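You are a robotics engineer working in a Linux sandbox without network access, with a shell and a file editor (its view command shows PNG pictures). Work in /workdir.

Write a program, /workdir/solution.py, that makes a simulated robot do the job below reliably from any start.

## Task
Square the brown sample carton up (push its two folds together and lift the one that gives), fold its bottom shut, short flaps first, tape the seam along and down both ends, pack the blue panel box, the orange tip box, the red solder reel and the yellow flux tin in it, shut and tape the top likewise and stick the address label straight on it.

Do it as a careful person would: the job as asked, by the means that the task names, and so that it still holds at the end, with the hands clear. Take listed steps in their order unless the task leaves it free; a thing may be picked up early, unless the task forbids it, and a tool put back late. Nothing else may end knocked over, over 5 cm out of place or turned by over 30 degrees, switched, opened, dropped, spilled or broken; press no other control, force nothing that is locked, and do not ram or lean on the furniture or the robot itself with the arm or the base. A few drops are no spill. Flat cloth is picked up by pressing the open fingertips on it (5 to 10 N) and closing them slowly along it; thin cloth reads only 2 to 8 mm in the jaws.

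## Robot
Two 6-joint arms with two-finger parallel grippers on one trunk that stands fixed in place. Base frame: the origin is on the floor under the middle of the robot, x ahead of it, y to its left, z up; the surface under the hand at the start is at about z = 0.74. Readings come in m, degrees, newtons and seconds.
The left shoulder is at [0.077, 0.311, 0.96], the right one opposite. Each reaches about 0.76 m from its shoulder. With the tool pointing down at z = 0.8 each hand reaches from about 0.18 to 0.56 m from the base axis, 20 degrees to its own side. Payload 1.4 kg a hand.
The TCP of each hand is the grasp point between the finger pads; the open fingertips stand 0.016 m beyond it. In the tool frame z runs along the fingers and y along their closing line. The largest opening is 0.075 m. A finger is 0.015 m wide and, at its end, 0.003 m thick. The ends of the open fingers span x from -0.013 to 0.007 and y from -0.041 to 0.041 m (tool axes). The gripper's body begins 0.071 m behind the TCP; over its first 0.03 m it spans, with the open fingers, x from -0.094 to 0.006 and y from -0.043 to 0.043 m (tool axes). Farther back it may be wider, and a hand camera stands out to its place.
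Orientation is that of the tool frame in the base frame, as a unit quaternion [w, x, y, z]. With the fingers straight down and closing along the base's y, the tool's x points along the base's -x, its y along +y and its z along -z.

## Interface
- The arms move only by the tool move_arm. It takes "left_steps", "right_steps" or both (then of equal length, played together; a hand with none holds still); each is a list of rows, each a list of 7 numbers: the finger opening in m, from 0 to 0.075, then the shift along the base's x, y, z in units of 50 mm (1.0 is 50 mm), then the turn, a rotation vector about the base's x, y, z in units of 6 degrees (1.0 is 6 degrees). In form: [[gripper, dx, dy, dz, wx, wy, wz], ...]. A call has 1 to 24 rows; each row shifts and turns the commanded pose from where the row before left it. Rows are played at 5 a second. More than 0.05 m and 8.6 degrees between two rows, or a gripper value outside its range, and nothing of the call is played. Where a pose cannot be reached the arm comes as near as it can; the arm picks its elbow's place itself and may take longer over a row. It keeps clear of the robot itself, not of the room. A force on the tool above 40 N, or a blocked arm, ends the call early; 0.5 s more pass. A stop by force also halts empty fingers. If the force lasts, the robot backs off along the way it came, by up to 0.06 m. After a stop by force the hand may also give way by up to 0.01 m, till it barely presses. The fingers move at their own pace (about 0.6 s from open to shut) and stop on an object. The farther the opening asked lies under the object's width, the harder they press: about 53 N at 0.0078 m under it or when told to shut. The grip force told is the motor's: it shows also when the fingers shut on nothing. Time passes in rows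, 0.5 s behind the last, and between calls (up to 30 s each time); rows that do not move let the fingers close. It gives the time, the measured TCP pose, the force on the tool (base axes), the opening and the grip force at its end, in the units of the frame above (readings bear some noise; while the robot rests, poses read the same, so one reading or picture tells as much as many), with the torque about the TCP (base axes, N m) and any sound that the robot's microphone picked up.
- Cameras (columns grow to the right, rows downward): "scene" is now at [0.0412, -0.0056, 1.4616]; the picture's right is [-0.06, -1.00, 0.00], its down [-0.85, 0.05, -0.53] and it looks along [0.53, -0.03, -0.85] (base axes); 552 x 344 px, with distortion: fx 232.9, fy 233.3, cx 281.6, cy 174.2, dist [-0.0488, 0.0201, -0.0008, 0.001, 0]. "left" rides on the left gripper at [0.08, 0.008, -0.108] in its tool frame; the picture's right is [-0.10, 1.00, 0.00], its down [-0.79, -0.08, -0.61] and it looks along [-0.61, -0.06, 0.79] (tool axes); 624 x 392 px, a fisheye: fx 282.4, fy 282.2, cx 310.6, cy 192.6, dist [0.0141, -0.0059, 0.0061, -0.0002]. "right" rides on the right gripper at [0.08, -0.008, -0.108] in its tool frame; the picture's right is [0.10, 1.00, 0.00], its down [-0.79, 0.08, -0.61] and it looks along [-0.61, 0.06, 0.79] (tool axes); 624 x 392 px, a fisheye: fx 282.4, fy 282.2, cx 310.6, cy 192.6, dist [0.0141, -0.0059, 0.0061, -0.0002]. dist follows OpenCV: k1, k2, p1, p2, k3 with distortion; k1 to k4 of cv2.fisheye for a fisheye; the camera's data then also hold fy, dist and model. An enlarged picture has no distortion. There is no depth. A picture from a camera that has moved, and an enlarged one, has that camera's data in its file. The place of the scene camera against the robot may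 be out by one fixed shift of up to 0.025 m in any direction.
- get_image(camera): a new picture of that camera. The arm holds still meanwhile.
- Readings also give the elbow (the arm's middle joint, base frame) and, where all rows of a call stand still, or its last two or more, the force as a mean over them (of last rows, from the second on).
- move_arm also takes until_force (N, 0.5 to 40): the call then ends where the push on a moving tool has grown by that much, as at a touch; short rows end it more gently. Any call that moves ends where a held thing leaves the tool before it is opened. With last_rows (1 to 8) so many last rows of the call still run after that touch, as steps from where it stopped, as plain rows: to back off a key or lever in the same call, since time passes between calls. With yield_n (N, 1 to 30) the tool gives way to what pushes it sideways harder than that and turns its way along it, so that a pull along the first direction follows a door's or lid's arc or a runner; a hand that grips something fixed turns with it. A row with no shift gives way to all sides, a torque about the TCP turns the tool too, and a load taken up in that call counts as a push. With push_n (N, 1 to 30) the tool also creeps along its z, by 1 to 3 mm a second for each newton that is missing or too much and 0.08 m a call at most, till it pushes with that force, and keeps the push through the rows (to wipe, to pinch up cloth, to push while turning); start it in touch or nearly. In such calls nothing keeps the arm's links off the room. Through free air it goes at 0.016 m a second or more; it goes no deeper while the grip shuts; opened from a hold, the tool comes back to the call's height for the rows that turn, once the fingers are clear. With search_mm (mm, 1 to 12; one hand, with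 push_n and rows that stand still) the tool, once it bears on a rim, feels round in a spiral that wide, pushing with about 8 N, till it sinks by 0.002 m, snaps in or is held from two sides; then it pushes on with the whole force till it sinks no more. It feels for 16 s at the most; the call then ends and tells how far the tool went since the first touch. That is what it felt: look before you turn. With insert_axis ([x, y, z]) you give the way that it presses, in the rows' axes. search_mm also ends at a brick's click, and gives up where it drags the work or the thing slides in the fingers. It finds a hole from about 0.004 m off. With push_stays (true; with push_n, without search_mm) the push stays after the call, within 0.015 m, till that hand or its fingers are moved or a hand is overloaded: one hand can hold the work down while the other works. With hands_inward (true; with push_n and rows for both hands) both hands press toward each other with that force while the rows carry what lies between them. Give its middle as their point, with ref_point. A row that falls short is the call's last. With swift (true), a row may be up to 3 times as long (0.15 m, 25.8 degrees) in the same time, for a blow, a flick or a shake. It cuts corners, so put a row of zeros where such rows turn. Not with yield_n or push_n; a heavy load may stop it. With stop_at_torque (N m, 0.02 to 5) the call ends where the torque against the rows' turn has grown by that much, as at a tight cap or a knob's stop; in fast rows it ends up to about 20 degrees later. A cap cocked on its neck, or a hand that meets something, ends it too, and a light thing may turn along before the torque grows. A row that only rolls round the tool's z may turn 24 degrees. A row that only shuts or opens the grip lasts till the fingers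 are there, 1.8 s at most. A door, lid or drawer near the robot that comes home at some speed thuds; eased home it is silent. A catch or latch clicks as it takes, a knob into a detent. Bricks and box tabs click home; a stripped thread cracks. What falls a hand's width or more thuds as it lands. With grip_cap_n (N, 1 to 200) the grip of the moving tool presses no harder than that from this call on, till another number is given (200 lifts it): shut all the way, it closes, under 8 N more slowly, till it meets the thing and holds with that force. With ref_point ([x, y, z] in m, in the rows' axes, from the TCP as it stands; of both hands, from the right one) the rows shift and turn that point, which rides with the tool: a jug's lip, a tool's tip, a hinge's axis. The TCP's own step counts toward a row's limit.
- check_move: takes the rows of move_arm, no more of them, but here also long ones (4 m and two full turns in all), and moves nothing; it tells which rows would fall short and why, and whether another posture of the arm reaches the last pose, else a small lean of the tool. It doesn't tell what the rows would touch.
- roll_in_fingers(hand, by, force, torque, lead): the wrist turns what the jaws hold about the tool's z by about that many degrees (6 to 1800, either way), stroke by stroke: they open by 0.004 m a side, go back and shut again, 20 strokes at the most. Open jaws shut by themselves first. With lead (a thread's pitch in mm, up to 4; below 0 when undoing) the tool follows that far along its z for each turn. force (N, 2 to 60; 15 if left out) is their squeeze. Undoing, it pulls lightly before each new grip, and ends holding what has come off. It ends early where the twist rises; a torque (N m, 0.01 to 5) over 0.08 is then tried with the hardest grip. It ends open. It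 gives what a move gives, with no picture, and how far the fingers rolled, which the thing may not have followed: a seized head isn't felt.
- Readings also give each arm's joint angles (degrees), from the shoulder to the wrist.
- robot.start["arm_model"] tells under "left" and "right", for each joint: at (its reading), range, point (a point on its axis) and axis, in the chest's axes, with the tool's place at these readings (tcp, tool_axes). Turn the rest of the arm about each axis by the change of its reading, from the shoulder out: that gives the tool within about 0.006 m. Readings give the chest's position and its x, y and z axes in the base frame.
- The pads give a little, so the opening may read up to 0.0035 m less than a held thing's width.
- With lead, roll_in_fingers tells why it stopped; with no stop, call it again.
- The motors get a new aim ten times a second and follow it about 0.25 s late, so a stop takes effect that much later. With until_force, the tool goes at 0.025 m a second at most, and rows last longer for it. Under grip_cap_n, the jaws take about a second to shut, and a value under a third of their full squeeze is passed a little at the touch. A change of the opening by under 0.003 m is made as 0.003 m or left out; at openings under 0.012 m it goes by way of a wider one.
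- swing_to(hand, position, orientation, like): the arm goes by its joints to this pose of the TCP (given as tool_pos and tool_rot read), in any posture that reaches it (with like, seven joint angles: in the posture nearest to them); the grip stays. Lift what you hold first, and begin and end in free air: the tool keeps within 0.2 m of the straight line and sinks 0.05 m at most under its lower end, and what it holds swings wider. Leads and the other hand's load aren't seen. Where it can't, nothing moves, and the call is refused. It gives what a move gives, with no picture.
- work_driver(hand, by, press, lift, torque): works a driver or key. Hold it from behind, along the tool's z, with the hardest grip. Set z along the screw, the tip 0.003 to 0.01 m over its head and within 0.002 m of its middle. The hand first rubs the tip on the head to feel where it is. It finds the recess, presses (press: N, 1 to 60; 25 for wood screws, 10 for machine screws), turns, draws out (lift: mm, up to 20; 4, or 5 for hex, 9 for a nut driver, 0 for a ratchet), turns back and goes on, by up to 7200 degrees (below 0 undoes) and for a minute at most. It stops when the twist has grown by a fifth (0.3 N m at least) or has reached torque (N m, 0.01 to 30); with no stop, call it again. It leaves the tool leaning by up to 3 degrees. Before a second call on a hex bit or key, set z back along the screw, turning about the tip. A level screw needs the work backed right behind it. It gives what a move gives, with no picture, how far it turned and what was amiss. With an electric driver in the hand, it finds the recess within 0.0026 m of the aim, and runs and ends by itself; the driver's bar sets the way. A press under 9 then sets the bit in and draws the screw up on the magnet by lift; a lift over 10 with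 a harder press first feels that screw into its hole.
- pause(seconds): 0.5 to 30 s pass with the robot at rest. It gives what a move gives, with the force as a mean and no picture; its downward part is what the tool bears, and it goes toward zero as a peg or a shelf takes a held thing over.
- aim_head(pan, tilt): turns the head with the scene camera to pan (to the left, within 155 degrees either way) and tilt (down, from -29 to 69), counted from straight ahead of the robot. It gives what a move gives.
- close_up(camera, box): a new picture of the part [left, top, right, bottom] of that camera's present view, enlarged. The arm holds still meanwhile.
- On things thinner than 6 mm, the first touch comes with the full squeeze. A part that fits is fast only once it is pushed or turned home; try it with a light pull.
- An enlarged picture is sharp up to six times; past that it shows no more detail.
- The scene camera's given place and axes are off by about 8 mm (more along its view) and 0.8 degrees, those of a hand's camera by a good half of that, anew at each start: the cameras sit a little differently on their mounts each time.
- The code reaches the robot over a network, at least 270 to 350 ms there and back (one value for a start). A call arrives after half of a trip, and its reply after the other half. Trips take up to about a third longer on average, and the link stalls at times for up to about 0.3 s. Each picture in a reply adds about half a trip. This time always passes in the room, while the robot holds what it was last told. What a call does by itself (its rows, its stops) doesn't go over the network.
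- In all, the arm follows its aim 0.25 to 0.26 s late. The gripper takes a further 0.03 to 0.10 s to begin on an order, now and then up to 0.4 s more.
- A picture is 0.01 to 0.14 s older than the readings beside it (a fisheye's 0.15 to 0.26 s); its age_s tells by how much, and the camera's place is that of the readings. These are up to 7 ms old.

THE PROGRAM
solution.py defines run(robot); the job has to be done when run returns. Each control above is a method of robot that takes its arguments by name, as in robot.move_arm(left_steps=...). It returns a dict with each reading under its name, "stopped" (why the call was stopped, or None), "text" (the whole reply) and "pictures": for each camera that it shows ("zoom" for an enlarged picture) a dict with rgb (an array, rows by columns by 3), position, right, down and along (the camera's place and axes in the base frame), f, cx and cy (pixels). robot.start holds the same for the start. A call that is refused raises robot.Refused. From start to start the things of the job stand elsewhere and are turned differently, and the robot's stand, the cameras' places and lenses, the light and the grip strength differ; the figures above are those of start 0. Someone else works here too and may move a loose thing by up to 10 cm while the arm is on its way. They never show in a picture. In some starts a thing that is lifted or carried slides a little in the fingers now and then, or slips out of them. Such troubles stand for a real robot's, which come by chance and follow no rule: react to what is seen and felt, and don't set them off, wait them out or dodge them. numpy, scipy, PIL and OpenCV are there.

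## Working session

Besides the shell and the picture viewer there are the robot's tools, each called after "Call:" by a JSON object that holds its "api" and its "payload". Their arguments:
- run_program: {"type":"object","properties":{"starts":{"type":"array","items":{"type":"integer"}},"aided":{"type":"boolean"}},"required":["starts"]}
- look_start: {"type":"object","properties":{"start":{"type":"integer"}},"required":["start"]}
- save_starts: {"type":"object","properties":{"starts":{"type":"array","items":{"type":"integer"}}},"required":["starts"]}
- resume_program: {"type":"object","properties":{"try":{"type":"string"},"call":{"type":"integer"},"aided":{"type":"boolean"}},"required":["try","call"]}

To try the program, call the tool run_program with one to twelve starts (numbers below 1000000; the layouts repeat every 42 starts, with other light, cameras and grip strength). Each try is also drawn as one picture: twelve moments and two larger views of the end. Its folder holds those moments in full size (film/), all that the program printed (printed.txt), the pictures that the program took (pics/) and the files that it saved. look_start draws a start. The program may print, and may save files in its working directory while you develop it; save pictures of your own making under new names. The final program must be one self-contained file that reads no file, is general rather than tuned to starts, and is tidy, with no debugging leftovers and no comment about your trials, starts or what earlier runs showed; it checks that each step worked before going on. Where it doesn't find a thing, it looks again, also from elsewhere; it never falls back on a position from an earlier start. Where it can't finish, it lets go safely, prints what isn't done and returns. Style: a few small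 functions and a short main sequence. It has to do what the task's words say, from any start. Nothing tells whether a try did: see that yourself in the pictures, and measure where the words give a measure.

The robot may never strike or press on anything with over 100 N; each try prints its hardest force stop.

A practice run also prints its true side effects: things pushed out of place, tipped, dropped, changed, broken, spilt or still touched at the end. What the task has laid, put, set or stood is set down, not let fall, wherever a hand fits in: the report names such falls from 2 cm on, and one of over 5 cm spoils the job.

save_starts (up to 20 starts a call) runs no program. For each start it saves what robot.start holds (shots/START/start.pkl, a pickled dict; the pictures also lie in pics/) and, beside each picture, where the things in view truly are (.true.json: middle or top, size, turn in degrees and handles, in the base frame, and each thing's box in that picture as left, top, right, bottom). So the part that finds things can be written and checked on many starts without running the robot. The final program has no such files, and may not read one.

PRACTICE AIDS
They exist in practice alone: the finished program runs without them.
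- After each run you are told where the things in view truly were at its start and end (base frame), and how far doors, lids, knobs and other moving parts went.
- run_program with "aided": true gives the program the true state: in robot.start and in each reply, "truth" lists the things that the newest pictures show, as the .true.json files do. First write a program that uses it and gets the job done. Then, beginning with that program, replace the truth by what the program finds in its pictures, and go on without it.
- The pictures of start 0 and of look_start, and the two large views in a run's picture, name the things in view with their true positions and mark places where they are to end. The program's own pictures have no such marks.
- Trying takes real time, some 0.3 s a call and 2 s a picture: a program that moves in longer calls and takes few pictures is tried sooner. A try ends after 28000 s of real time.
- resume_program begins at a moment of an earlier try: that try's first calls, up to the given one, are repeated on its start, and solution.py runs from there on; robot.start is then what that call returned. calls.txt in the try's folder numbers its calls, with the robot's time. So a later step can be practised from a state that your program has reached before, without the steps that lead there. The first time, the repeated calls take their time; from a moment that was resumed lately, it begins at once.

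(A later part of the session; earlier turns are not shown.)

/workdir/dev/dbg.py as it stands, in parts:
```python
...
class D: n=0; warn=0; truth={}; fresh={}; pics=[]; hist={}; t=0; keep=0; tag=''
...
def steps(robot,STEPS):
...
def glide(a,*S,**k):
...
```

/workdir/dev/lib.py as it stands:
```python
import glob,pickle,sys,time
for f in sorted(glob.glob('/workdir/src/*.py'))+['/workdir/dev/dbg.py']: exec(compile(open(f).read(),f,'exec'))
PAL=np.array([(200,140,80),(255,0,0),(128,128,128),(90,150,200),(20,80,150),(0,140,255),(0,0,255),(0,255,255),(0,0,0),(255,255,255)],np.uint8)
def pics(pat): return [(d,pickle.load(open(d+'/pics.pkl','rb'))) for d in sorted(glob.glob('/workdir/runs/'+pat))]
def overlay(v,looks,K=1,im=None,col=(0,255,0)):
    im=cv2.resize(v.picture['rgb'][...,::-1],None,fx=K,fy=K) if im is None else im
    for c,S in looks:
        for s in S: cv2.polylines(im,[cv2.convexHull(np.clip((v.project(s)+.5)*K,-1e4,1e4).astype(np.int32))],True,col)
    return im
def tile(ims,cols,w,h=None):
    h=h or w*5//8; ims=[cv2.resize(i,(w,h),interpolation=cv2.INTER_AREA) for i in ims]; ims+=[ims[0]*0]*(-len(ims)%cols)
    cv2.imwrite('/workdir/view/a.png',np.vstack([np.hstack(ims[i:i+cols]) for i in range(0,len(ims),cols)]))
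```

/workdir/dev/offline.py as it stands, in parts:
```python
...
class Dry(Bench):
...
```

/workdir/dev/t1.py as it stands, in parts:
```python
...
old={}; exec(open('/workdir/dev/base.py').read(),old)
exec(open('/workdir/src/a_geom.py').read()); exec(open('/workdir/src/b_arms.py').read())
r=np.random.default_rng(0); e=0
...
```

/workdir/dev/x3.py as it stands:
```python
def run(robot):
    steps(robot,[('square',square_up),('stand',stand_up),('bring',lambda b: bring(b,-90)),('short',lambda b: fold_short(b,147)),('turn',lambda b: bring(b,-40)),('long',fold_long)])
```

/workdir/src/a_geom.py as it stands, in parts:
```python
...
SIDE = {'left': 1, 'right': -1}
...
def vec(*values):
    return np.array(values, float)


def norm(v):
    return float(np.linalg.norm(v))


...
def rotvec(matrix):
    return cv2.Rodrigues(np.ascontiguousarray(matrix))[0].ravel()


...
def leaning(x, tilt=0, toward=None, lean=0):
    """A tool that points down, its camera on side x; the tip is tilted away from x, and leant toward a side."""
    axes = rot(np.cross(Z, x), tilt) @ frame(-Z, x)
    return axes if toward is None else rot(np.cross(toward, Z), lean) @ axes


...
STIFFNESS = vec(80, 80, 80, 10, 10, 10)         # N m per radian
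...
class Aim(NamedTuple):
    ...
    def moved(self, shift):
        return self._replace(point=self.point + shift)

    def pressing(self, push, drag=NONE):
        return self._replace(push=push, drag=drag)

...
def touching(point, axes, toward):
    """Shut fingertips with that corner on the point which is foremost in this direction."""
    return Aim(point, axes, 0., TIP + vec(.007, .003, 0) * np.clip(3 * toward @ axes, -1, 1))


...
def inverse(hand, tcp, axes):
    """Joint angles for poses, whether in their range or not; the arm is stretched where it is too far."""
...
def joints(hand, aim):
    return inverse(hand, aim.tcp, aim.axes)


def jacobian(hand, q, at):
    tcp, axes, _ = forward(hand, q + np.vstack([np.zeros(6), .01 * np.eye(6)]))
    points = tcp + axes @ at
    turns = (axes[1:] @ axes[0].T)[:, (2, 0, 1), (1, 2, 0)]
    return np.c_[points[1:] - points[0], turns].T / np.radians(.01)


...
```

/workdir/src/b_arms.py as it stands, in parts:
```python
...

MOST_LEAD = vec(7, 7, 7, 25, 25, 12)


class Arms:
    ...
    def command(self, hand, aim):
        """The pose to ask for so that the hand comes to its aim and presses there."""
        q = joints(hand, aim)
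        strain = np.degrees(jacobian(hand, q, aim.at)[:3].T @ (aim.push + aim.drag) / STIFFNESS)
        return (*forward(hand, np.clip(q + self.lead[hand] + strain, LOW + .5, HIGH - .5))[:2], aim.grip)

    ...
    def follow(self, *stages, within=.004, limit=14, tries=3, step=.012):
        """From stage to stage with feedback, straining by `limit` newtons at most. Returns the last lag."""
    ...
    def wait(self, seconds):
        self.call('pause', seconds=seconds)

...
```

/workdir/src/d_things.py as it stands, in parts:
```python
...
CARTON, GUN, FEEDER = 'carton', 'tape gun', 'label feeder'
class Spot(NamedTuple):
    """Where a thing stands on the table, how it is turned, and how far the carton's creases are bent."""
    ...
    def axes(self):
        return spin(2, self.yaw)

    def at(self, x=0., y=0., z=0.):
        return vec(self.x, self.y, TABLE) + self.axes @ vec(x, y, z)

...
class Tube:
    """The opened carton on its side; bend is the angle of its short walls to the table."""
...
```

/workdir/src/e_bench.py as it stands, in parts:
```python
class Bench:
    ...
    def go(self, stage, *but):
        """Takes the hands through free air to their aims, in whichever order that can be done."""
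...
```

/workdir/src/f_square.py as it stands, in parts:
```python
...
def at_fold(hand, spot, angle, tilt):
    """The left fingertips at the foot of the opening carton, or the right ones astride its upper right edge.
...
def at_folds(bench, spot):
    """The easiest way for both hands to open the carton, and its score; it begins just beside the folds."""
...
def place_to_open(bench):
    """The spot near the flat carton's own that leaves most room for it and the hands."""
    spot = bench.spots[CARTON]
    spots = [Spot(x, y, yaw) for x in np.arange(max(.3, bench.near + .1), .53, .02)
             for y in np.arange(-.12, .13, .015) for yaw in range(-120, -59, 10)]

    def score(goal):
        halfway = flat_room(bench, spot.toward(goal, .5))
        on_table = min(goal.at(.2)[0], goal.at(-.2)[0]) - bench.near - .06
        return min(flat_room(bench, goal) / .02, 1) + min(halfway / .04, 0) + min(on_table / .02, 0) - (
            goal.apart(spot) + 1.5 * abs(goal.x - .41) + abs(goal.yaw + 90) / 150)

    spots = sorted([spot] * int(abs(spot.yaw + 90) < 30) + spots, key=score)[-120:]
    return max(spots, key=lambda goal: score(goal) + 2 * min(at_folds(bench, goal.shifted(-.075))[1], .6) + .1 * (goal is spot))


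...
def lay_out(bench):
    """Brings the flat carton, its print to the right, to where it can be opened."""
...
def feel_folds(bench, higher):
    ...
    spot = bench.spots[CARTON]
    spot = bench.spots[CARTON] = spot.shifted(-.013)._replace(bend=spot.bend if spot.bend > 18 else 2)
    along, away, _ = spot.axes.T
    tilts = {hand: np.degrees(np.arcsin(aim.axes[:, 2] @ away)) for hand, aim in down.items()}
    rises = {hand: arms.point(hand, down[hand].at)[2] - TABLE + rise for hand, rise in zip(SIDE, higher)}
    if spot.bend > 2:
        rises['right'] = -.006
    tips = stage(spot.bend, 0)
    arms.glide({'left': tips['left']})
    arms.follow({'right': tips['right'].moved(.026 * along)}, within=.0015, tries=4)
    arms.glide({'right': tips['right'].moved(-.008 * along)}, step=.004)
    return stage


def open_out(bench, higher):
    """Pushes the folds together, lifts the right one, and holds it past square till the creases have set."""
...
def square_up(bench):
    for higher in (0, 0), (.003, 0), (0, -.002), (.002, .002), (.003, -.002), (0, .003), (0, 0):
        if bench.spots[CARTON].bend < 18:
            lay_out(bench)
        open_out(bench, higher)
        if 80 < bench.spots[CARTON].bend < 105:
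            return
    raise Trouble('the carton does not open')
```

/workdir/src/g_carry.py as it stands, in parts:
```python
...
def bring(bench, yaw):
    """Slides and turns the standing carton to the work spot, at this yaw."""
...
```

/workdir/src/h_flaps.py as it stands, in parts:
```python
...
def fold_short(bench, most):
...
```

```bash
cd /workdir && dev/lg 068 - 24 | sed 's/\[0 0\] None None//'
```

```text
runs/068_start6
#31 t=0 find carton (0.273,-0.070,-109,0) err 1,-2,1 tilt 1
#34 t=58 find carton (0.274,-0.069,-109,0) err 2,-1,1 tilt 1 lw=2
#37 L [-1 2 -2] [-1 0 -1] w0 R [-1 -1 -2] [-1 -1 0] w0 [381 113] -106.0 0 lw=2 Cbbf=11 Cbtf=11 Cbw=11 Cfbf=2 Clbf=9 Cltf=9 Clw=9 Crtf=5 Crw=4
#38 t=67 find carton (0.359,0.041,-106,0) err -1,1,0 tilt 0 lw=2
#41 t=74 find carton (0.360,0.042,-106,0) err -1,1,0 tilt 0 lw=2
#43 L [-2 0 -2] [4 0 -1] w0 R [-1 -1 -3] [0 1 0] w0 [376 117] -103.0 1 lw=2 Cbbf=10 Cbtf=11 Cbw=11 Cfbf=3 Clbf=10 Cltf=11 Clw=10 Crtf=5 Crw=4
#44 t=80 find carton (0.359,0.045,-103,0) err -1,2,0 tilt 1 lw=2
#47 t=88 find carton (0.375,0.116,-103,2) err -1,-1,0 tilt 1 lw=2
#49 L [0 0 2] [0 0 1] w0 R [1 0 1] [0 2 1] w60 [376 117] -103.0 1 lw=2 Cbbf=10 Cbtf=11 Cbw=11 Clbf=10 Cltf=11 Clw=10 Crtf=5 Crw=4
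#51 L [1 -1 9] [-2 1 5] w0 R [-1 0 7] [-5 -2 13] w60 [376 117] -103.0 1 lw=2 Cbbf=10 Cbtf=11 Cbw=11 Clbf=10 Cltf=11 Clw=10 Crtf=5 Crw=4
#53 L [-2 0 -2] [1 0 -2] w0 [376 117] -103.0 1 lw=2 Cbbf=10 Cbtf=11 Cbw=11 Clbf=10 Cltf=11 Clw=10 Crtf=5 Crw=4
#55 R [-1 1 -2] [3 1 -2] w60 [376 117] -103.0 1 lw=2 Cbbf=10 Cbtf=11 Cbw=11 Clbf=10 Cltf=11 Clw=10 Crtf=5 Crw=4
#57 R [0 0 0] [2 1 -2] w60 [376 117] -103.0 1 lw=2 Cbbf=10 Cbtf=11 Cbw=11 Clbf=10 Cltf=11 Clw=10 Crtf=5 Crw=4
#59 R [-4 -5 0] [-1 -1 0] w60 [387 120] -106.0 1 lw=2 Cbbf=10 Cbtf=11 Cbw=11 Cfbf=3 Clbf=10 Clw=10 Crtf=5 Crw=4
#61 L [-4 -4 -1] [1 5 -1] w0 R [0 5 1] [0 -3 -1] w60 [389 121] -106.0 1 lw=2 Cbbf=11 Cbtf=11 Cbw=11 Cfbf=4 Clbf=11 Clw=11 Crtf=5 Crw=4
#63 L [-6 -6 -1] [-1 9 0] w0 R [1 6 1] [-2 -9 0] w61 [389 120] -106.0 1 lw=2 Cbbf=11 Cbtf=11 Cbw=11 Cfbf=4 Clbf=11 Clw=11 Crtf=5 Crw=4
 ! 64 move_arm ['stopped in row 11 (right hand): the arm was blocked (hand on something outside)']
#65 L [-1 4 -2] [0 0 0] w0 R [-7 -10 -5] [-1 0 0] w60 [390 120] -106.0 1 lw=2 Cbbf=10 Cbtf=11 Cbw=11 Cfbf=3 Clbf=10 Clw=10 Crtf=5 Crw=4
#67 L [-6 -9 2] [-1 0 1] w0 R [8 14 2] [0 -1 0] w60 [382 116] -104.0 1 lw=2 Cbbf=10 Cbtf=11 Cbw=11 Clbf=10 Cltf=11 Clw=10 Crtf=5 Crw=4
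#69 R [9 15 3] [0 1 -1] w60 [382 116] -104.0 1 lw=2 Cbbf=10 Cbw=11 Cfbf=3 Clbf=10 Cltf=11 Clw=10 Crtf=5 Crw=4
#71 L [-9 -11 -2] [1 -1 -1] w0 [381 115] -104.0 1 lw=2 Cbbf=10 Cbtf=11 Cbw=11 Clbf=10 Cltf=11 Clw=10 Crtf=5 Crw=4
#72 t=117 find carton (0.379,0.112,-104,2) err -2,-3,0 tilt 1 lw=2
== square call 72 t=117
real 65 sim 117 calls 72
```

```bash
cd /workdir && cat > dev/x4.py <<'EOF'
def once(b):
    lay_out(b); a=b.arms; s=b.spots[CARTON]; D.zs=1
    for hand,u in (('left',-.09),('right',.24),('left',-.09)):
        aim=touching(s.at(u,0,.008),leaning(-X,10),-Z)
        D.verbose=0; b.go({hand:aim.moved(.04*Z)}); D.verbose=2
        a.glide({hand:aim.pressing(-4*Z)}); a.glide({hand:aim.moved(.04*Z)}); a.wait(5); a.glide({hand:aim.moved(.05*Z)})
def run(robot):
    steps(robot,[('square',once)])
EOF
dev/res 065_start6 survey dev/x4.py
```

```text
runs/065_start6 call 30
14:29:32
```

Call:
{"api": "resume_program", "payload": {"try": "065_start6", "call": 30, "aided": true}}

```text
start 6: the program ran to its end; ended at 121 s after 36 calls; force stops 0; side effects: none; picture: runs/069_start6/film.png
truly, at the start (base frame, m): blue panel box middle [0.586, 0.222, 0.759], turned -166.0 degrees; brown sample carton inside top [0.259, 0.016, 0.82], turned -111.0 degrees; orange tip box middle [0.651, -0.388, 0.752], turned -147.0 degrees; red solder reel middle [0.541, -0.024, 0.756], turned -112.0 degrees; yellow flux tin middle [0.345, -0.474, 0.755], turned -161.0 degrees; address label middle [0.299, 0.355, 0.815], turned -122.0 degrees; brown sample carton left bottom flap middle [0.234, 0.064, 0.75], turned to 0.0 degrees (shut 90.0, open 0.0); brown sample carton left wall middle [0.311, 0.035, 0.751], turned to 2.0 degrees (shut 90.0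, open 0.0); brown sample carton front bottom flap middle [0.218, 0.033, 0.743], turned to 0.0 degrees (shut 90.0, open 0.0); brown sample carton left top flap middle [0.388, 0.005, 0.752], turned to 0.0 degrees (shut 90.0, open 0.0); brown sample carton front top flap middle [0.379, -0.029, 0.745], turned to 0.0 degrees (shut 90.0, open 0.0); red tape gun middle [0.369, -0.256, 0.769], turned 10.0 degrees; brown sample carton back bottom flap middle [0.164, -0.107, 0.75], turned to 0.0 degrees (shut 90.0, open 0.0); brown sample carton back wall middle [0.245, -0.138, 0.751], turned to 178.0 degrees (shut 90.0, open 0.0); label feeder middle [0.327, 0.338, 0.777], turned -122.0 degrees; brown sample carton back top flap middle [0.326, -0.169, 0.751], turned to 0.1 degrees (shut 90.0, open 0.0)
truly, at the end (base frame, m): brown sample carton middle [0.373, 0.116, 0.743], turned -102.0 degrees; blue panel box middle [0.586, 0.222, 0.759], turned -166.0 degrees; brown sample carton inside top [0.331, 0.124, 0.82], turned -102.0 degrees; orange tip box middle [0.651, -0.388, 0.752], turned -147.0 degrees; red solder reel middle [0.541, -0.024, 0.756], turned -112.0 degrees; yellow flux tin middle [0.345, -0.474, 0.755], turned -161.0 degrees; address label middle [0.299, 0.355, 0.815], turned -122.0 degrees; brown sample carton left wall middle [0.38, 0.151, 0.75], turned to 2.0 degrees (shut 90.0, open 0.0); brown sample carton back wall middle [0.341, -0.03, 0.751], turned to 178.0 degrees (shut 90.0, open 0.0); brown sample carton left bottom flap middle [0.3, 0.168, 0.75], turned to -0.2 degrees (shut 90.0, open 0.0); brown sample carton left top flap middle [0.461, 0.133, 0.751], turned to 0.0 degrees (shut 90.0, open 0.0); brown sample carton right bottom flap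 middle [0.253, -0.047, 0.744], turned to 0.9 degrees (shut 90.0, open 0.0); brown sample carton back top flap middle [0.426, -0.048, 0.751], turned to 0.1 degrees (shut 90.0, open 0.0); brown sample carton front bottom flap middle [0.288, 0.135, 0.743], turned to 0.5 degrees (shut 90.0, open 0.0); brown sample carton back bottom flap middle [0.257, -0.012, 0.75], turned to -0.5 degrees (shut 90.0, open 0.0); brown sample carton front top flap middle [0.457, 0.098, 0.744], turned to 0.1 degrees (shut 90.0, open 0.0)
truly, parts that move: brown sample carton left bottom flap turns from 90 (shut) to 0 (open) degrees: 0 at the start, -0.2 to 0 on the way, -0.2 at the end; brown sample carton left wall turns from 90 (shut) to 0 (open) degrees: 2 at the start, 2 to 2 on the way, 2 at the end; brown sample carton front bottom flap turns from 90 (shut) to 0 (open) degrees: 0 at the start, 0 to 0.6 on the way, 0.5 at the end; brown sample carton left top flap turns from 90 (shut) to 0 (open) degrees: 0 at the start, 0 to 0 on the way, 0 at the end; brown sample carton front top flap turns from 90 (shut) to 0 (open) degrees: 0 at the start, 0 to 0.1 on the way, 0.1 at the end; brown sample carton back bottom flap turns from 90 (shut) to 0 (open) degrees: 0 at the start, -0.5 to 0 on the way, -0.5 at the end; brown sample carton back wall turns from 90 (shut) to 0 (open) degrees: 178 at the start, 178 to 178 on the way, 178 at the end; brown sample carton back top flap turns from 90 (shut) to 0 (open) degrees: 0.1 at the start, -1.7 to 0.1 on the way, 0.1 at the end
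```

```bash
cd /workdir && dev/lg 069 - 24 | sed 's/\[0 0\] None None//' | tail -11
```

```text
#45 L [-6 0 -1] [0 0 4] w0 [373 117] -102.0 0 lw=2 Cbbf=11 Cbtf=11 Cbw=11 Cfbf=2 Clbf=8 Cltf=8 Clw=8 Crtf=5 Crw=4
#47 L [-3 0 -2] [0 0 -1] w0 [373 116] -102.0 1 lw=2 Cbbf=10 Cbtf=11 Cbw=11 Cfbf=3 Clbf=10 Cltf=11 Clw=10 Crtf=5 Crw=4
#50 L [-3 -1 -2] [1 1 -2] w0 [373 116] -102.0 1 lw=2 Cbbf=10 Cbtf=11 Cbw=11 Cfbf=3 Clbf=10 Cltf=11 Clw=10 Crtf=5 Crw=4
#53 R [-2 -2 0] [-2 -2 4] w0 [373 116] -102.0 2 lw=2 rtf=2 Cbbf=9 Cbtf=12 Cbw=10 Cfbf=6 Clbf=13 Cltf=15 Clw=14 Crtf=4 Crw=2
#55 R [-1 -1 -2] [0 1 0] w0 [373 116] -102.0 1 lw=2 Cbbf=11 Cbtf=11 Cbw=10 Cfbf=4 Clbf=11 Cltf=11 Clw=11 Crtf=4 Crw=3
#58 R [0 -2 -2] [0 0 -3] w0 [373 116] -102.0 1 lw=2 Cbbf=11 Cbtf=11 Cbw=10 Cfbf=4 Clbf=11 Cltf=11 Clw=11 Crtf=4 Crw=3
#61 L [-5 2 -1] [-1 0 5] w0 [373 116] -102.0 0 lw=2 Cbtf=11 Cbw=11 Cfbf=2 Cftf=2 Clbf=8 Cltf=8 Clw=8 Crtf=5 Crw=4
#63 L [-1 1 -1] [-1 1 -1] w0 [373 116] -102.0 1 lw=2 Cbtf=11 Cbw=11 Cfbf=3 Cftf=4 Clbf=10 Cltf=11 Clw=10 Crtf=5 Crw=4
#66 L [-2 0 -3] [0 1 -2] w0 [373 116] -102.0 1 lw=2 Cbbf=10 Cbtf=11 Cbw=11 Cfbf=3 Clbf=10 Cltf=11 Clw=10 Crtf=5 Crw=4
== square call 66 t=121
real 56 sim 121 calls 66
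```

```bash
cd /workdir && python3 - <<'EOF'
s=open('src/f_square.py').read()
s=s.replace("    arms.glide({'left': tips['left']})\n","    arms.follow({'left': tips['left']}, within=.0015, tries=1 + 3 * (higher[0] > 0))\n")
s=s.replace("for higher in (0, 0), (.003, 0), (0, -.002), (.002, .002), (.003, -.002), (0, .003), (0, 0):","for higher in (0, 0), (.0045, -.0015), (0, -.002), (0, .002), (.0025, 0), (.0065, -.003), (0, .003), (0, 0):")
open('src/f_square.py','w').write(s)
EOF
cat > dev/x4.py <<'EOF'
def once(b):
    lay_out(b); open_out(b,(.0045,-.0015))
def run(robot):
    steps(robot,[('square',once),('stand',stand_up),('bring',lambda b: bring(b,-90)),('short',lambda b: fold_short(b,147)),('turn',lambda b: bring(b,-40)),('long',fold_long)])
EOF
dev/res 065_start6 survey dev/x4.py
```

```text
runs/065_start6 call 30
14:31:24
```

Call:
{"api": "resume_program", "payload": {"try": "065_start6", "call": 30, "aided": true}}

```text
start 6: the program ran to its end; ended at 233 s after 83 calls; force stops 0; side effects: none; picture: runs/070_start6/film.png
truly, at the start (base frame, m): blue panel box middle [0.586, 0.222, 0.759], turned -166.0 degrees; brown sample carton inside top [0.259, 0.016, 0.82], turned -111.0 degrees; orange tip box middle [0.651, -0.388, 0.752], turned -147.0 degrees; red solder reel middle [0.541, -0.024, 0.756], turned -112.0 degrees; yellow flux tin middle [0.345, -0.474, 0.755], turned -161.0 degrees; address label middle [0.299, 0.355, 0.815], turned -122.0 degrees; brown sample carton left bottom flap middle [0.234, 0.064, 0.75], turned to 0.0 degrees (shut 90.0, open 0.0); brown sample carton left wall middle [0.311, 0.035, 0.751], turned to 2.0 degrees (shut 90.0, open 0.0); brown sample carton front bottom flap middle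 [0.218, 0.033, 0.743], turned to 0.0 degrees (shut 90.0, open 0.0); brown sample carton left top flap middle [0.388, 0.005, 0.752], turned to 0.0 degrees (shut 90.0, open 0.0); brown sample carton front top flap middle [0.379, -0.029, 0.745], turned to 0.0 degrees (shut 90.0, open 0.0); red tape gun middle [0.369, -0.256, 0.769], turned 10.0 degrees; brown sample carton back bottom flap middle [0.164, -0.107, 0.75], turned to 0.0 degrees (shut 90.0, open 0.0); brown sample carton back wall middle [0.245, -0.138, 0.751], turned to 178.0 degrees (shut 90.0, open 0.0); label feeder middle [0.327, 0.338, 0.777], turned -122.0 degrees; brown sample carton back top flap middle [0.326, -0.169, 0.751], turned to 0.1 degrees (shut 90.0, open 0.0)
truly, at the end (base frame, m): brown sample carton middle [0.377, 0.118, 0.743], turned -103.0 degrees; blue panel box middle [0.586, 0.222, 0.759], turned -166.0 degrees; brown sample carton inside top [0.336, 0.127, 0.82], turned -103.0 degrees; orange tip box middle [0.651, -0.388, 0.752], turned -147.0 degrees; red solder reel middle [0.541, -0.024, 0.756], turned -112.0 degrees; yellow flux tin middle [0.345, -0.474, 0.755], turned -161.0 degrees; address label middle [0.299, 0.355, 0.815], turned -122.0 degrees; brown sample carton left wall middle [0.385, 0.152, 0.75], turned to 2.0 degrees (shut 90.0, open 0.0); brown sample carton left top flap middle [0.466, 0.133, 0.75], turned to 0.0 degrees (shut 90.0, open 0.0); brown sample carton front top flap middle [0.461, 0.098, 0.744], turned to 0.1 degrees (shut 90.0, open 0.0); brown sample carton left bottom flap middle [0.305, 0.171, 0.75], turned to 0.0 degrees (shut 90.0, open 0.0); brown sample carton front bottom flap middle [0.293, 0.138, 0.743], turned to 0.4 degrees (shut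 90.0, open 0.0); brown sample carton back wall middle [0.343, -0.028, 0.751], turned to 178.0 degrees (shut 90.0, open 0.0); label feeder middle [0.327, 0.338, 0.777], turned -122.0 degrees; brown sample carton back top flap middle [0.427, -0.048, 0.751], turned to -0.2 degrees (shut 90.0, open 0.0); brown sample carton back bottom flap middle [0.259, -0.008, 0.75], turned to 0.1 degrees (shut 90.0, open 0.0)
truly, parts that move: brown sample carton left bottom flap turns from 90 (shut) to 0 (open) degrees: 0 at the start, 0 to 0 on the way, 0 at the end; brown sample carton left wall turns from 90 (shut) to 0 (open) degrees: 2 at the start, 2 to 2 on the way, 2 at the end; brown sample carton front bottom flap turns from 90 (shut) to 0 (open) degrees: 0 at the start, 0 to 0.4 on the way, 0.4 at the end; brown sample carton left top flap turns from 90 (shut) to 0 (open) degrees: 0 at the start, 0 to 0 on the way, 0 at the end; brown sample carton front top flap turns from 90 (shut) to 0 (open) degrees: 0 at the start, 0 to 0.1 on the way, 0.1 at the end; brown sample carton back bottom flap turns from 90 (shut) to 0 (open) degrees: 0 at the start, 0 to 0.1 on the way, 0.1 at the end; brown sample carton back wall turns from 90 (shut) to 0 (open) degrees: 178 at the start, 178 to 178 on the way, 178 at the end; brown sample carton back top flap turns from 90 (shut) to 0 (open) degrees: 0.1 at the start, -0.3 to 0.1 on the way, -0.2 at the end
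```

```bash
cd /workdir && dev/lg 070 - 44 | tail -n +7
```

```text
#45 t=87 find carton (0.372,0.114,-103,2) err -3,-3,0 tilt 1 lw=2
 ! 55 move_arm ['stopped in row 11 (right hand): the arm was blocked']
#59 t=112 find carton (0.376,0.115,-103,2) err -1,-3,0 tilt 1 lw=2
== square call 59 t=112
#66 t=130 find carton (0.378,0.124,-103,2) err 1,6,0 tilt 1 lw=2
#74 t=145 find carton (0.376,0.121,-103,2) err -1,3,0 tilt 1 lw=2
#79 t=160 find carton (0.377,0.126,-103,2) err 0,8,0 tilt 1 lw=2
#87 t=174 find carton (0.376,0.122,-103,2) err -1,4,0 tilt 1 lw=2
#92 t=189 find carton (0.376,0.125,-103,2) err -1,7,0 tilt 1 lw=2
#100 t=203 find carton (0.376,0.123,-103,2) err -1,5,0 tilt 1 lw=2
#105 t=218 find carton (0.377,0.125,-103,2) err 0,7,0 tilt 1 lw=2
#113 t=232 find carton (0.376,0.118,-103,2) err -1,0,0 tilt 1 lw=2
<run_path>.Trouble: the carton cannot be stood up
real 146 sim 232 calls 113
```

```bash
cd /workdir && for r in 057 058 059; do for d in runs/${r}_*; do echo $d; grep -E "^#[0-9]+ L|blocked" $d/log.txt | sed -E 's/ +/ /g; s/\[ /[/g' | cut -c1-130 | sed -n 3,12p; done; done 2>/dev/null | head -50
```

```text
runs/057_start103
runs/057_start61
runs/058_start0
#54 L [5 22 0] [1 6 6] R [3 -1 3] [-3 -2 1] [406 68] -101.0 0 bw=178 lw=2 rw=2
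#56 L [2 -1 1] [3 6 2] R [7 9 4] [-1 -4 0] [407 69] -101.0 0 bw=178 lw=2 rw=2
#58 L [1 -3 1] [-3 11 2] R [8 11 5] [-2 -9 0] [407 70] -101.0 0 bw=178 lw=2 rw=2
#60 L [1 -5 2] [5 17 3] R [9 13 3] [-2 -16 0] [407 69] -101.0 0 bw=175 lw=4 rw=4
#62 L [1 -5 2] [3 17 3] R [9 12 3] [-2 -16 -2] [407 69] -101.0 0 bw=171 lw=8 rw=8
#64 L [1 -4 1] [7 13 3] R [7 12 2] [-2 -12 1] [407 69] -101.0 0 bw=164 lw=15 rw=15
#66 L [1 -3 1] [3 11 3] R [9 11 4] [-3 -12 2] [407 69] -101.0 0 bw=155 lw=25 rw=25
#68 L [1 -3 1] [5 11 2] R [9 12 6] [-4 -9 3] [407 69] -101.0 0 bw=140 lw=39 rw=39
#70 L [6 5 1] [3 8 3] R [9 24 6] [0 -5 2] [406 56] -101.0 0 bw=125 lw=54 rw=54
#72 L [2 -3 1] [1 9 2] R [7 11 2] [0 -5 5] [404 47] -101.0 0 bw=127 lw=52 rw=52
runs/058_start1
#50 L [-4 19 0] [-7 9 16] R [2 0 -2] [-1 0 0] [416 107] -84.0 0 bw=178 lw=2
#52 L [-6 -2 1] [-4 7 8] R [-1 15 -1] [-1 -4 0] [414 102] -83.0 0 bw=178 lw=2
#54 L [-6 -3 1] [-4 11 5] R [-1 17 0] [1 -9 0] [414 102] -83.0 0 bw=178 lw=2
#56 L [-6 -7 2] [-5 15 3] R [-2 18 -4] [4 -13 -2] [414 100] -83.0 0 bw=176 lw=3
#58 L [-6 -7 2] [-3 16 2] R [-2 16 -5] [4 -14 -1] [414 99] -83.0 0 bw=173 lw=7
#60 L [-6 -8 1] [-3 14 2] R [-5 12 -9] [0 -13 0] [413 97] -84.0 0 bw=167 lw=12
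#62 L [-6 -8 1] [-1 10 2] R [-6 9 -8] [5 -9 1] [412 97] -84.0 0 bw=157 lw=22
#64 L [-6 -7 1] [-1 9 2] R [-5 5 -9] [2 -10 2] [412 97] -84.0 0 bw=146 lw=33
#66 L [-9 12 1] [-10 17 14] R [-8 22 -9] [3 -4 1] [413 95] -84.0 0 bw=131 lw=48 rw=48
#68 L [-9 11 1] [-9 18 13] R [-5 24 -8] [2 -2 2] [414 95] -83.0 0 bw=130 lw=49 rw=49
runs/059_start0
#50 L [-1 0 2] [-1 -1 0] R [-2 -1 -5] [-1 0 1] [406 69] -101.0 0 bw=178 lw=2 rw=2
#52 L [-1 0 1] [-2 0 1] R [1 0 1] [2 0 0] [406 69] -101.0 0 bw=178 lw=2 rw=2
#54 L [4 11 1] [5 3 1] R [-1 -1 1] [-1 -2 0] [408 73] -101.0 0 bw=178 lw=2 rw=2
#56 L [1 -4 1] [0 7 2] R [3 8 2] [1 -4 0] [408 73] -101.0 0 bw=178 lw=2 rw=2
#58 L [1 -6 2] [-2 11 1] R [3 9 3] [-4 -10 -1] [408 73] -101.0 0 bw=177 lw=2 rw=2
#60 L [0 -9 2] [2 15 0] R [4 10 1] [-3 -15 0] [408 72] -101.0 0 bw=175 lw=4 rw=4
#62 L [1 -9 3] [5 15 -3] R [4 10 0] [-3 -16 0] [408 72] -101.0 0 bw=172 lw=8 rw=8
#64 L [2 -8 2] [3 14 -2] R [2 9 -1] [-3 -15 2] [408 72] -102.0 0 bw=165 lw=14 rw=14
#66 L [1 -7 2] [1 11 -1] R [3 7 -1] [-1 -11 2] [408 72] -102.0 0 bw=155 lw=24 rw=24
#68 L [1 -6 3] [6 9 -3] R [3 9 2] [1 -8 3] [408 71] -101.0 1 bw=141 lw=38 rw=38
runs/059_start1
#51 L [-1 2 0] [-2 2 5] R [0 1 -5] [4 1 -3] [409 95] -79.0 0 bw=178 lw=2
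#53 L [-1 2 0] [-2 3 5] R [0 0 -1] [1 1 0] [409 95] -79.0 0 bw=178 lw=2
#55 L [-1 1 0] [-4 4 8] R [0 0 -1] [1 0 -1] [409 95] -79.0 0 bw=178 lw=2
#57 L [-1 1 0] [-6 5 9] R [0 0 0] [1 1 -1] [409 95] -79.0 0 bw=178 lw=2
#59 L [-5 19 0] [-14 12 24] R [-2 -1 1] [0 0 -1] [409 95] -79.0 0 bw=178 lw=2
#61 L [-3 11 1] [-12 13 17] R [-10 26 4] [0 -1 0] [408 104] -79.0 0 bw=178 lw=2
#63 L [-3 10 1] [-14 19 18] R [-11 29 4] [1 -6 0] [408 104] -80.0 0 bw=178 lw=2
#65 L [-2 8 2] [-14 24 16] R [-17 30 -3] [4 -12 -1] [406 103] -80.0 0 bw=178 lw=2
#67 L [-1 8 3] [-16 25 16] R [-22 28 -6] [3 -11 -1] [405 103] -81.0 1 bw=178 lw=2
#69 L [34 -78 55] [2 -1 1] R [-42 75 2] [0 0 -1] [421 49] -78.0 0 bw=178 lw=2
```

```bash
cd /workdir && dev/mk && cat > dev/k2.py <<'EOF'
exec(open('/workdir/dev/offline.py').read())
for n,spot in ((6,Spot(.372,.114,-103,2)),(0,Spot(.408,.072,-101,2)),(1,Spot(.414,.1,-83,2)),(8,Spot(.386,.152,-92,2)),(12,Spot(.524,.065,-95,2))):
    b=Dry(n); b.kinds[CARTON]=Tube(); b.spots[CARTON]=spot
    tips=at_folds(b,spot)[0][0]; away=spot.axes[:,1]
    for hand in SIDE:
        tilt=np.degrees(np.arcsin(tips[hand].axes[:,2]@away)); aim=at_fold(hand,spot,5,tilt).pressing(SIDE[hand]*18*spot.axes[:,0])
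        p,R,_=b.arms.command(hand,aim); q=joints(hand,aim)
        print(n,hand,round(tilt),np.round(q),'lag %.0f mm %.0f deg'%(norm(p-aim.tcp)*1000,np.degrees(norm(rotvec(R@aim.axes.T)))),np.round(inverse(hand,p,R)-q))
EOF
python3 dev/k2.py; grep -h -B3 -A1 blocked runs/05[0-8]*/log.txt | sed -E 's/ +/ /g; s/\[ /[/g' | cut -c1-120 | head -24
```

```text
14:35:11
6 left 6 [  2.  39. 109.  30.  66.  -9.] lag 82 mm 19 deg [  4.   1.   1.   5. -17.   4.]
6 right 6 [ 27.  21. 132.  13.  83.  42.] lag 122 mm 26 deg [  3.  -2.  -4. -17. -14.   5.]
0 left -6 [ 8. 54. 82. 51. 67. -5.] lag 83 mm 17 deg [  5.   0.   0.   1. -18.   4.]
0 right 18 [ 20.  19. 136.   3.  88.  34.] lag 112 mm 25 deg [  3.  -1.  -3. -14. -16.   5.]
1 left 30 [  6.  25. 145. -25.  77.  23.] lag 81 mm 20 deg [  4.  -1.  -1.  -5. -17.   5.]
1 right 18 [ 18.  34. 109.  16.  80.  15.] lag 96 mm 21 deg [  5.  -0.  -1.  -5. -18.   5.]
8 left -6 [ -4.  45. 100.  43.  68.  -9.] lag 76 mm 18 deg [  4.   0.   1.   3. -18.   4.]
8 right 6 [ 27.  34. 110.  24.  81.  31.] lag 107 mm 23 deg [  4.  -1.  -3. -13. -16.   5.]
12 left 18 [ 6. 52. 85. 23. 69.  9.] lag 101 mm 19 deg [  6.  -0.  -0.  -1. -17.   5.]
12 right 6 [10. 51. 79. 41. 78. 17.] lag 104 mm 21 deg [  5.  -1.  -1.  -7. -18.   5.]
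#115 t=214 find carton (0.398,0.306,-82,3) err 1,7,0 tilt 0 btf=0 bw=178 fbf=0 ftf=0 lbf=0 ltf=0 lw=2
TRIAL 27 10 20 2 2.0 [1 3] 2.0 [0 1]
#130 t=248 find carton (0.368,0.389,-78,4) err 1,7,0 tilt 0 btf=0 bw=178 fbf=0 ftf=0 lbf=0 ltf=0 lw=2
 ! 131 move_arm ['the left forearm leant on something, up to 34 N', 'stopped in row 3 (left hand): the arm was blocked; 
 ! 132 move_arm ['the left forearm leant on something, up to 14 N']
 ! 133 swing_to ['the left forearm leant on something, up to 11 N']
 ! 134 move_arm ['the left forearm leant on something, up to 9 N']
 ! 135 move_arm ['the left forearm leant on something, up to 12 N', 'stopped in row 3 (left hand): the arm was blocked; 
 ! 136 move_arm ['the left forearm leant on something, up to 24 N', 'stopped in row 4 (left hand): the arm was blocked; 
 ! 137 move_arm ['the left forearm leant on something, up to 27 N']
 ! 138 move_arm ['the left forearm leant on something, up to 31 N', 'stopped in row 4 (left hand): the arm was blocked (
 ! 139 move_arm ['the left forearm leant on something, up to 9 N']
--
TRIAL 14 10 14 2 2.1 [-1 7] 2.1 [1 8]
 ! 163 move_arm ['hardest press of base, trunk or arm so far: 32 N']
#164 t=310 find carton (0.341,0.395,-74,4) err 1,7,0 tilt 0 bbf=0 btf=0 bw=178 fbf=0 ftf=0 lbf=0 ltf=0 lw=2
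 ! 165 move_arm ['the left forearm leant on something, up to 11 N', 'hardest press of base, trunk or arm so far: 32 N', 
 ! 166 move_arm ['the left forearm leant on something, up to 15 N', 'hardest press of base, trunk or arm so far: 32 N']
 ! 167 swing_to ['the left forearm leant on something, up to 13 N', 'hardest press of base, trunk or arm so far: 32 N']
 ! 168 move_arm ['the left forearm leant on something, up to 13 N', 'hardest press of base, trunk or arm so far: 32 N']
 ! 169 move_arm ['the left forearm leant on something, up to 17 N', 'hardest press of base, trunk or arm so far: 32 N', 
 ! 170 move_arm ['the left forearm leant on something, up to 25 N', 'hardest press of base, trunk or arm so far: 32 N', 
 ! 171 move_arm ['the left forearm leant on something, up to 38 N', 'hardest press of base, trunk or arm so far: 32 N', 
 ! 172 move_arm ['the left forearm leant on something, up to 19 N', 'hardest press of base, trunk or arm so far: 32 N']
```

```bash
cd /workdir && python3 - <<'EOF'
s=open('src/b_arms.py').read()
s=s.replace("""        strain = np.degrees(jacobian(hand, q, aim.at)[:3].T @ (aim.push + aim.drag) / STIFFNESS)
""","""        jac = jacobian(hand, q, aim.at)[:3]
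        strain = jac.T @ (aim.push + aim.drag) / STIFFNESS
        strain = np.degrees(strain) / max(1, norm(jac @ strain) / MOST_LAG)
""")
s=s.replace("MOST_LEAD = vec(7, 7, 7, 25, 25, 12)\n","MOST_LEAD = vec(7, 7, 7, 25, 25, 12)\nMOST_LAG = .117                                         # farther behind its command, an arm counts as blocked\n")
open('src/b_arms.py','w').write(s)
s=open('src/f_square.py').read()
s=s.replace("for yaw in range(-120, -59, 10)]","for yaw in range(-115, -59, 10)]")
s=s.replace("abs(goal.yaw + 90) / 150)","((goal.yaw + 83) / 45) ** 2)").replace("[spot] * int(abs(spot.yaw + 90) < 30)","[spot] * int(abs(spot.yaw + 85) < 30)")
open('src/f_square.py','w').write(s)
EOF
dev/mk dev/dbg.py dev/x3.py
```

```text
14:35:35
```

Call:
{"api": "run_program", "payload": {"starts": [6,1], "aided": true}}

```text
start 6: the program ran to its end; ended at 384 s after 214 calls; force stops 0; side effects: none; picture: runs/071_start6/film.png
truly, at the start (base frame, m): blue panel box middle [0.586, 0.222, 0.759], turned -166.0 degrees; brown sample carton inside top [0.259, 0.016, 0.82], turned -111.0 degrees; orange tip box middle [0.651, -0.388, 0.752], turned -147.0 degrees; red solder reel middle [0.541, -0.024, 0.756], turned -112.0 degrees; yellow flux tin middle [0.345, -0.474, 0.755], turned -161.0 degrees; address label middle [0.299, 0.355, 0.815], turned -122.0 degrees; brown sample carton left bottom flap middle [0.234, 0.064, 0.75], turned to 0.0 degrees (shut 90.0, open 0.0); brown sample carton left wall middle [0.311, 0.035, 0.751], turned to 2.0 degrees (shut 90.0, open 0.0); brown sample carton front bottom flap middle [0.218, 0.033, 0.743], turned to 0.0 degrees (shut 90.0, open 0.0); brown sample carton left top flap middle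 [0.388, 0.005, 0.752], turned to 0.0 degrees (shut 90.0, open 0.0); brown sample carton front top flap middle [0.379, -0.029, 0.745], turned to 0.0 degrees (shut 90.0, open 0.0); red tape gun middle [0.369, -0.256, 0.769], turned 10.0 degrees; brown sample carton back bottom flap middle [0.164, -0.107, 0.75], turned to 0.0 degrees (shut 90.0, open 0.0); brown sample carton back wall middle [0.245, -0.138, 0.751], turned to 178.0 degrees (shut 90.0, open 0.0); label feeder middle [0.327, 0.338, 0.777], turned -122.0 degrees; brown sample carton back top flap middle [0.326, -0.169, 0.751], turned to 0.1 degrees (shut 90.0, open 0.0)
truly, at the end (base frame, m): blue panel box middle [0.586, 0.222, 0.759], turned -166.0 degrees; brown sample carton inside top [0.34, 0.146, 0.818], turned -94.0 degrees; orange tip box middle [0.651, -0.388, 0.752], turned -147.0 degrees; red solder reel middle [0.544, -0.009, 0.756], turned -112.0 degrees; yellow flux tin middle [0.345, -0.474, 0.755], turned -161.0 degrees; address label middle [0.299, 0.356, 0.815], turned -122.0 degrees; label feeder middle [0.327, 0.338, 0.777], turned -122.0 degrees; brown sample carton right wall middle [0.368, -0.042, 0.744], turned to 2.0 degrees (shut 90.0, open 0.0); brown sample carton left wall middle [0.384, 0.178, 0.748], turned to 2.0 degrees (shut 90.0, open 0.0); brown sample carton back wall middle [0.371, -0.006, 0.751], turned to 178.0 degrees (shut 90.0, open 0.0); brown sample carton right bottom flap middle [0.286, -0.035, 0.745], turned to 0.2 degrees (shut 90.0, open 0.0); brown sample carton left bottom flap middle [0.302, 0.184, 0.748], turned to 0.0 degrees (shut 90.0, open 0.0); brown sample carton back bottom flap middle [0.285, 0.0, 0.751], turned to 0.1 degrees (shut 90.0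, open 0.0); brown sample carton left top flap middle [0.466, 0.172, 0.749], turned to -0.9 degrees (shut 90.0, open 0.0); brown sample carton back top flap middle [0.457, -0.013, 0.751], turned to 0.1 degrees (shut 90.0, open 0.0); brown sample carton front bottom flap middle [0.296, 0.149, 0.742], turned to 0.3 degrees (shut 90.0, open 0.0)
truly, parts that move: brown sample carton left bottom flap turns from 90 (shut) to 0 (open) degrees: 0 at the start, -0.1 to 0.4 on the way, 0 at the end; brown sample carton left wall turns from 90 (shut) to 0 (open) degrees: 2 at the start, 2 to 2.4 on the way, 2 at the end; brown sample carton front bottom flap turns from 90 (shut) to 0 (open) degrees: 0 at the start, 0 to 0.4 on the way, 0.3 at the end; brown sample carton left top flap turns from 90 (shut) to 0 (open) degrees: 0 at the start, -1.4 to 0 on the way, -0.9 at the end; brown sample carton front top flap turns from 90 (shut) to 0 (open) degrees: 0 at the start, 0 to 1.9 on the way, 0.9 at the end; brown sample carton back bottom flap turns from 90 (shut) to 0 (open) degrees: 0 at the start, 0 to 0.1 on the way, 0.1 at the end; brown sample carton back wall turns from 90 (shut) to 0 (open) degrees: 178 at the start, 177.6 to 178 on the way, 178 at the end; brown sample carton back top flap turns from 90 (shut) to 0 (open) degrees: 0.1 at the start, -0.3 to 3 on the way, 0.1 at the end

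start 1: the program ran to its end; ended at 463 s after 189 calls; force stops 7, the hardest at 44 N; side effects: none; picture: runs/071_start1/film.png
truly, at the start (base frame, m): blue panel box middle [0.692, 0.183, 0.759], turned -10.0 degrees; brown sample carton inside top [0.463, 0.144, 0.818], turned -92.0 degrees; orange tip box middle [0.599, -0.431, 0.752], turned -138.0 degrees; red solder reel middle [0.619, 0.311, 0.756], turned 157.0 degrees; yellow flux tin middle [0.443, -0.392, 0.755], turned 170.0 degrees; address label middle [0.448, 0.335, 0.815], turned -90.0 degrees; brown sample carton back bottom flap middle [0.414, -0.005, 0.751], turned to 0.0 degrees (shut 90.0, open 0.0); brown sample carton back wall middle [0.501, -0.007, 0.751], turned to 178.0 degrees (shut 90.0, open 0.0); brown sample carton front bottom flap middle [0.419, 0.145, 0.742], turned to 0.0 degrees (shut 90.0, open 0.0); brown sample carton left bottom flap middle [0.424, 0.18, 0.748], turned to 0.0 degrees (shut 90.0, open 0.0); label feeder middle [0.481, 0.335, 0.777], turned -90.0 degrees; brown sample carton back top flap middle [0.587, -0.01, 0.751], turned to 0.0 degrees (shut 90.0, open 0.0); red tape gun middle [0.519, -0.256, 0.769], turned 10.0 degrees; brown sample carton left wall middle [0.506, 0.178, 0.748], turned to 2.0 degrees (shut 90.0, open 0.0); brown sample carton front top flap middle [0.592, 0.14, 0.742], turned to 0.0 degrees (shut 90.0, open 0.0)
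truly, at the end (base frame, m): brown sample carton middle [0.337, -0.031, 0.864], turned -45.0 degrees; blue panel box middle [0.692, 0.183, 0.759], turned -10.0 degrees; brown sample carton inside top [0.392, 0.023, 0.906], turned -45.0 degrees; orange tip box middle [0.599, -0.431, 0.752], turned -138.0 degrees; red solder reel middle [0.619, 0.311, 0.756], turned 157.0 degrees; yellow flux tin middle [0.443, -0.392, 0.755], turned 170.0 degrees; address label middle [0.448, 0.335, 0.815], turned -90.0 degrees; brown sample carton back bottom flap middle [0.478, 0.023, 0.95], turned to 4.1 degrees (shut 90.0, open 0.0); brown sample carton back wall middle [0.48, 0.025, 0.864], turned to 114.0 degrees (shut 90.0, open 0.0); brown sample carton front bottom flap middle [0.337, -0.031, 0.95], turned to 0.1 degrees (shut 90.0, open 0.0); brown sample carton right bottom flap middle [0.487, -0.083, 0.946], turned to -1.0 degrees (shut 90.0, open 0.0); brown sample carton right wall middle [0.487, -0.083, 0.864], turned to 66.0 degrees (shut 90.0, open 0.0); brown sample carton back top flap middle [0.479, 0.024, 0.778], turned to 2.6 degrees (shut 90.0, open 0.0); brown sample carton front top flap middle [0.338, -0.031, 0.778], turned to 0.2 degrees (shut 90.0, open 0.0); brown sample carton left bottom flap middle [0.331, 0.076, 0.946], turned to 1.2 degrees (shut 90.0, open 0.0); brown sample carton left wall middle [0.331, 0.077, 0.864], turned to 66.0 degrees (shut 90.0, open 0.0)
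truly, parts that move: brown sample carton back bottom flap turns from 90 (shut) to 0 (open) degrees: 0 at the start, -4.2 to 17.5 on the way, 4.1 at the end; brown sample carton back wall turns from 90 (shut) to 0 (open) degrees: 178 at the start, 45 to 178 on the way, 114 at the end; brown sample carton front bottom flap turns from 90 (shut) to 0 (open) degrees: 0 at the start, 0 to 0.1 on the way, 0.1 at the end; brown sample carton left bottom flap turns from 90 (shut) to 0 (open) degrees: 0 at the start, 0 to 2.3 on the way, 1.2 at the end; brown sample carton back top flap turns from 90 (shut) to 0 (open) degrees: 0 at the start, 0 to 2.8 on the way, 2.6 at the end; brown sample carton left wall turns from 90 (shut) to 0 (open) degrees: 2 at the start, 2 to 135 on the way, 66 at the end; brown sample carton front top flap turns from 90 (shut) to 0 (open) degrees: 0 at the start, 0 to 1.2 on the way, 0.2 at the end; brown sample carton left top flap turns from 90 (shut) to 0 (open) degrees: 0 at the start, 0 to 0 on the way, 0 at the end
```

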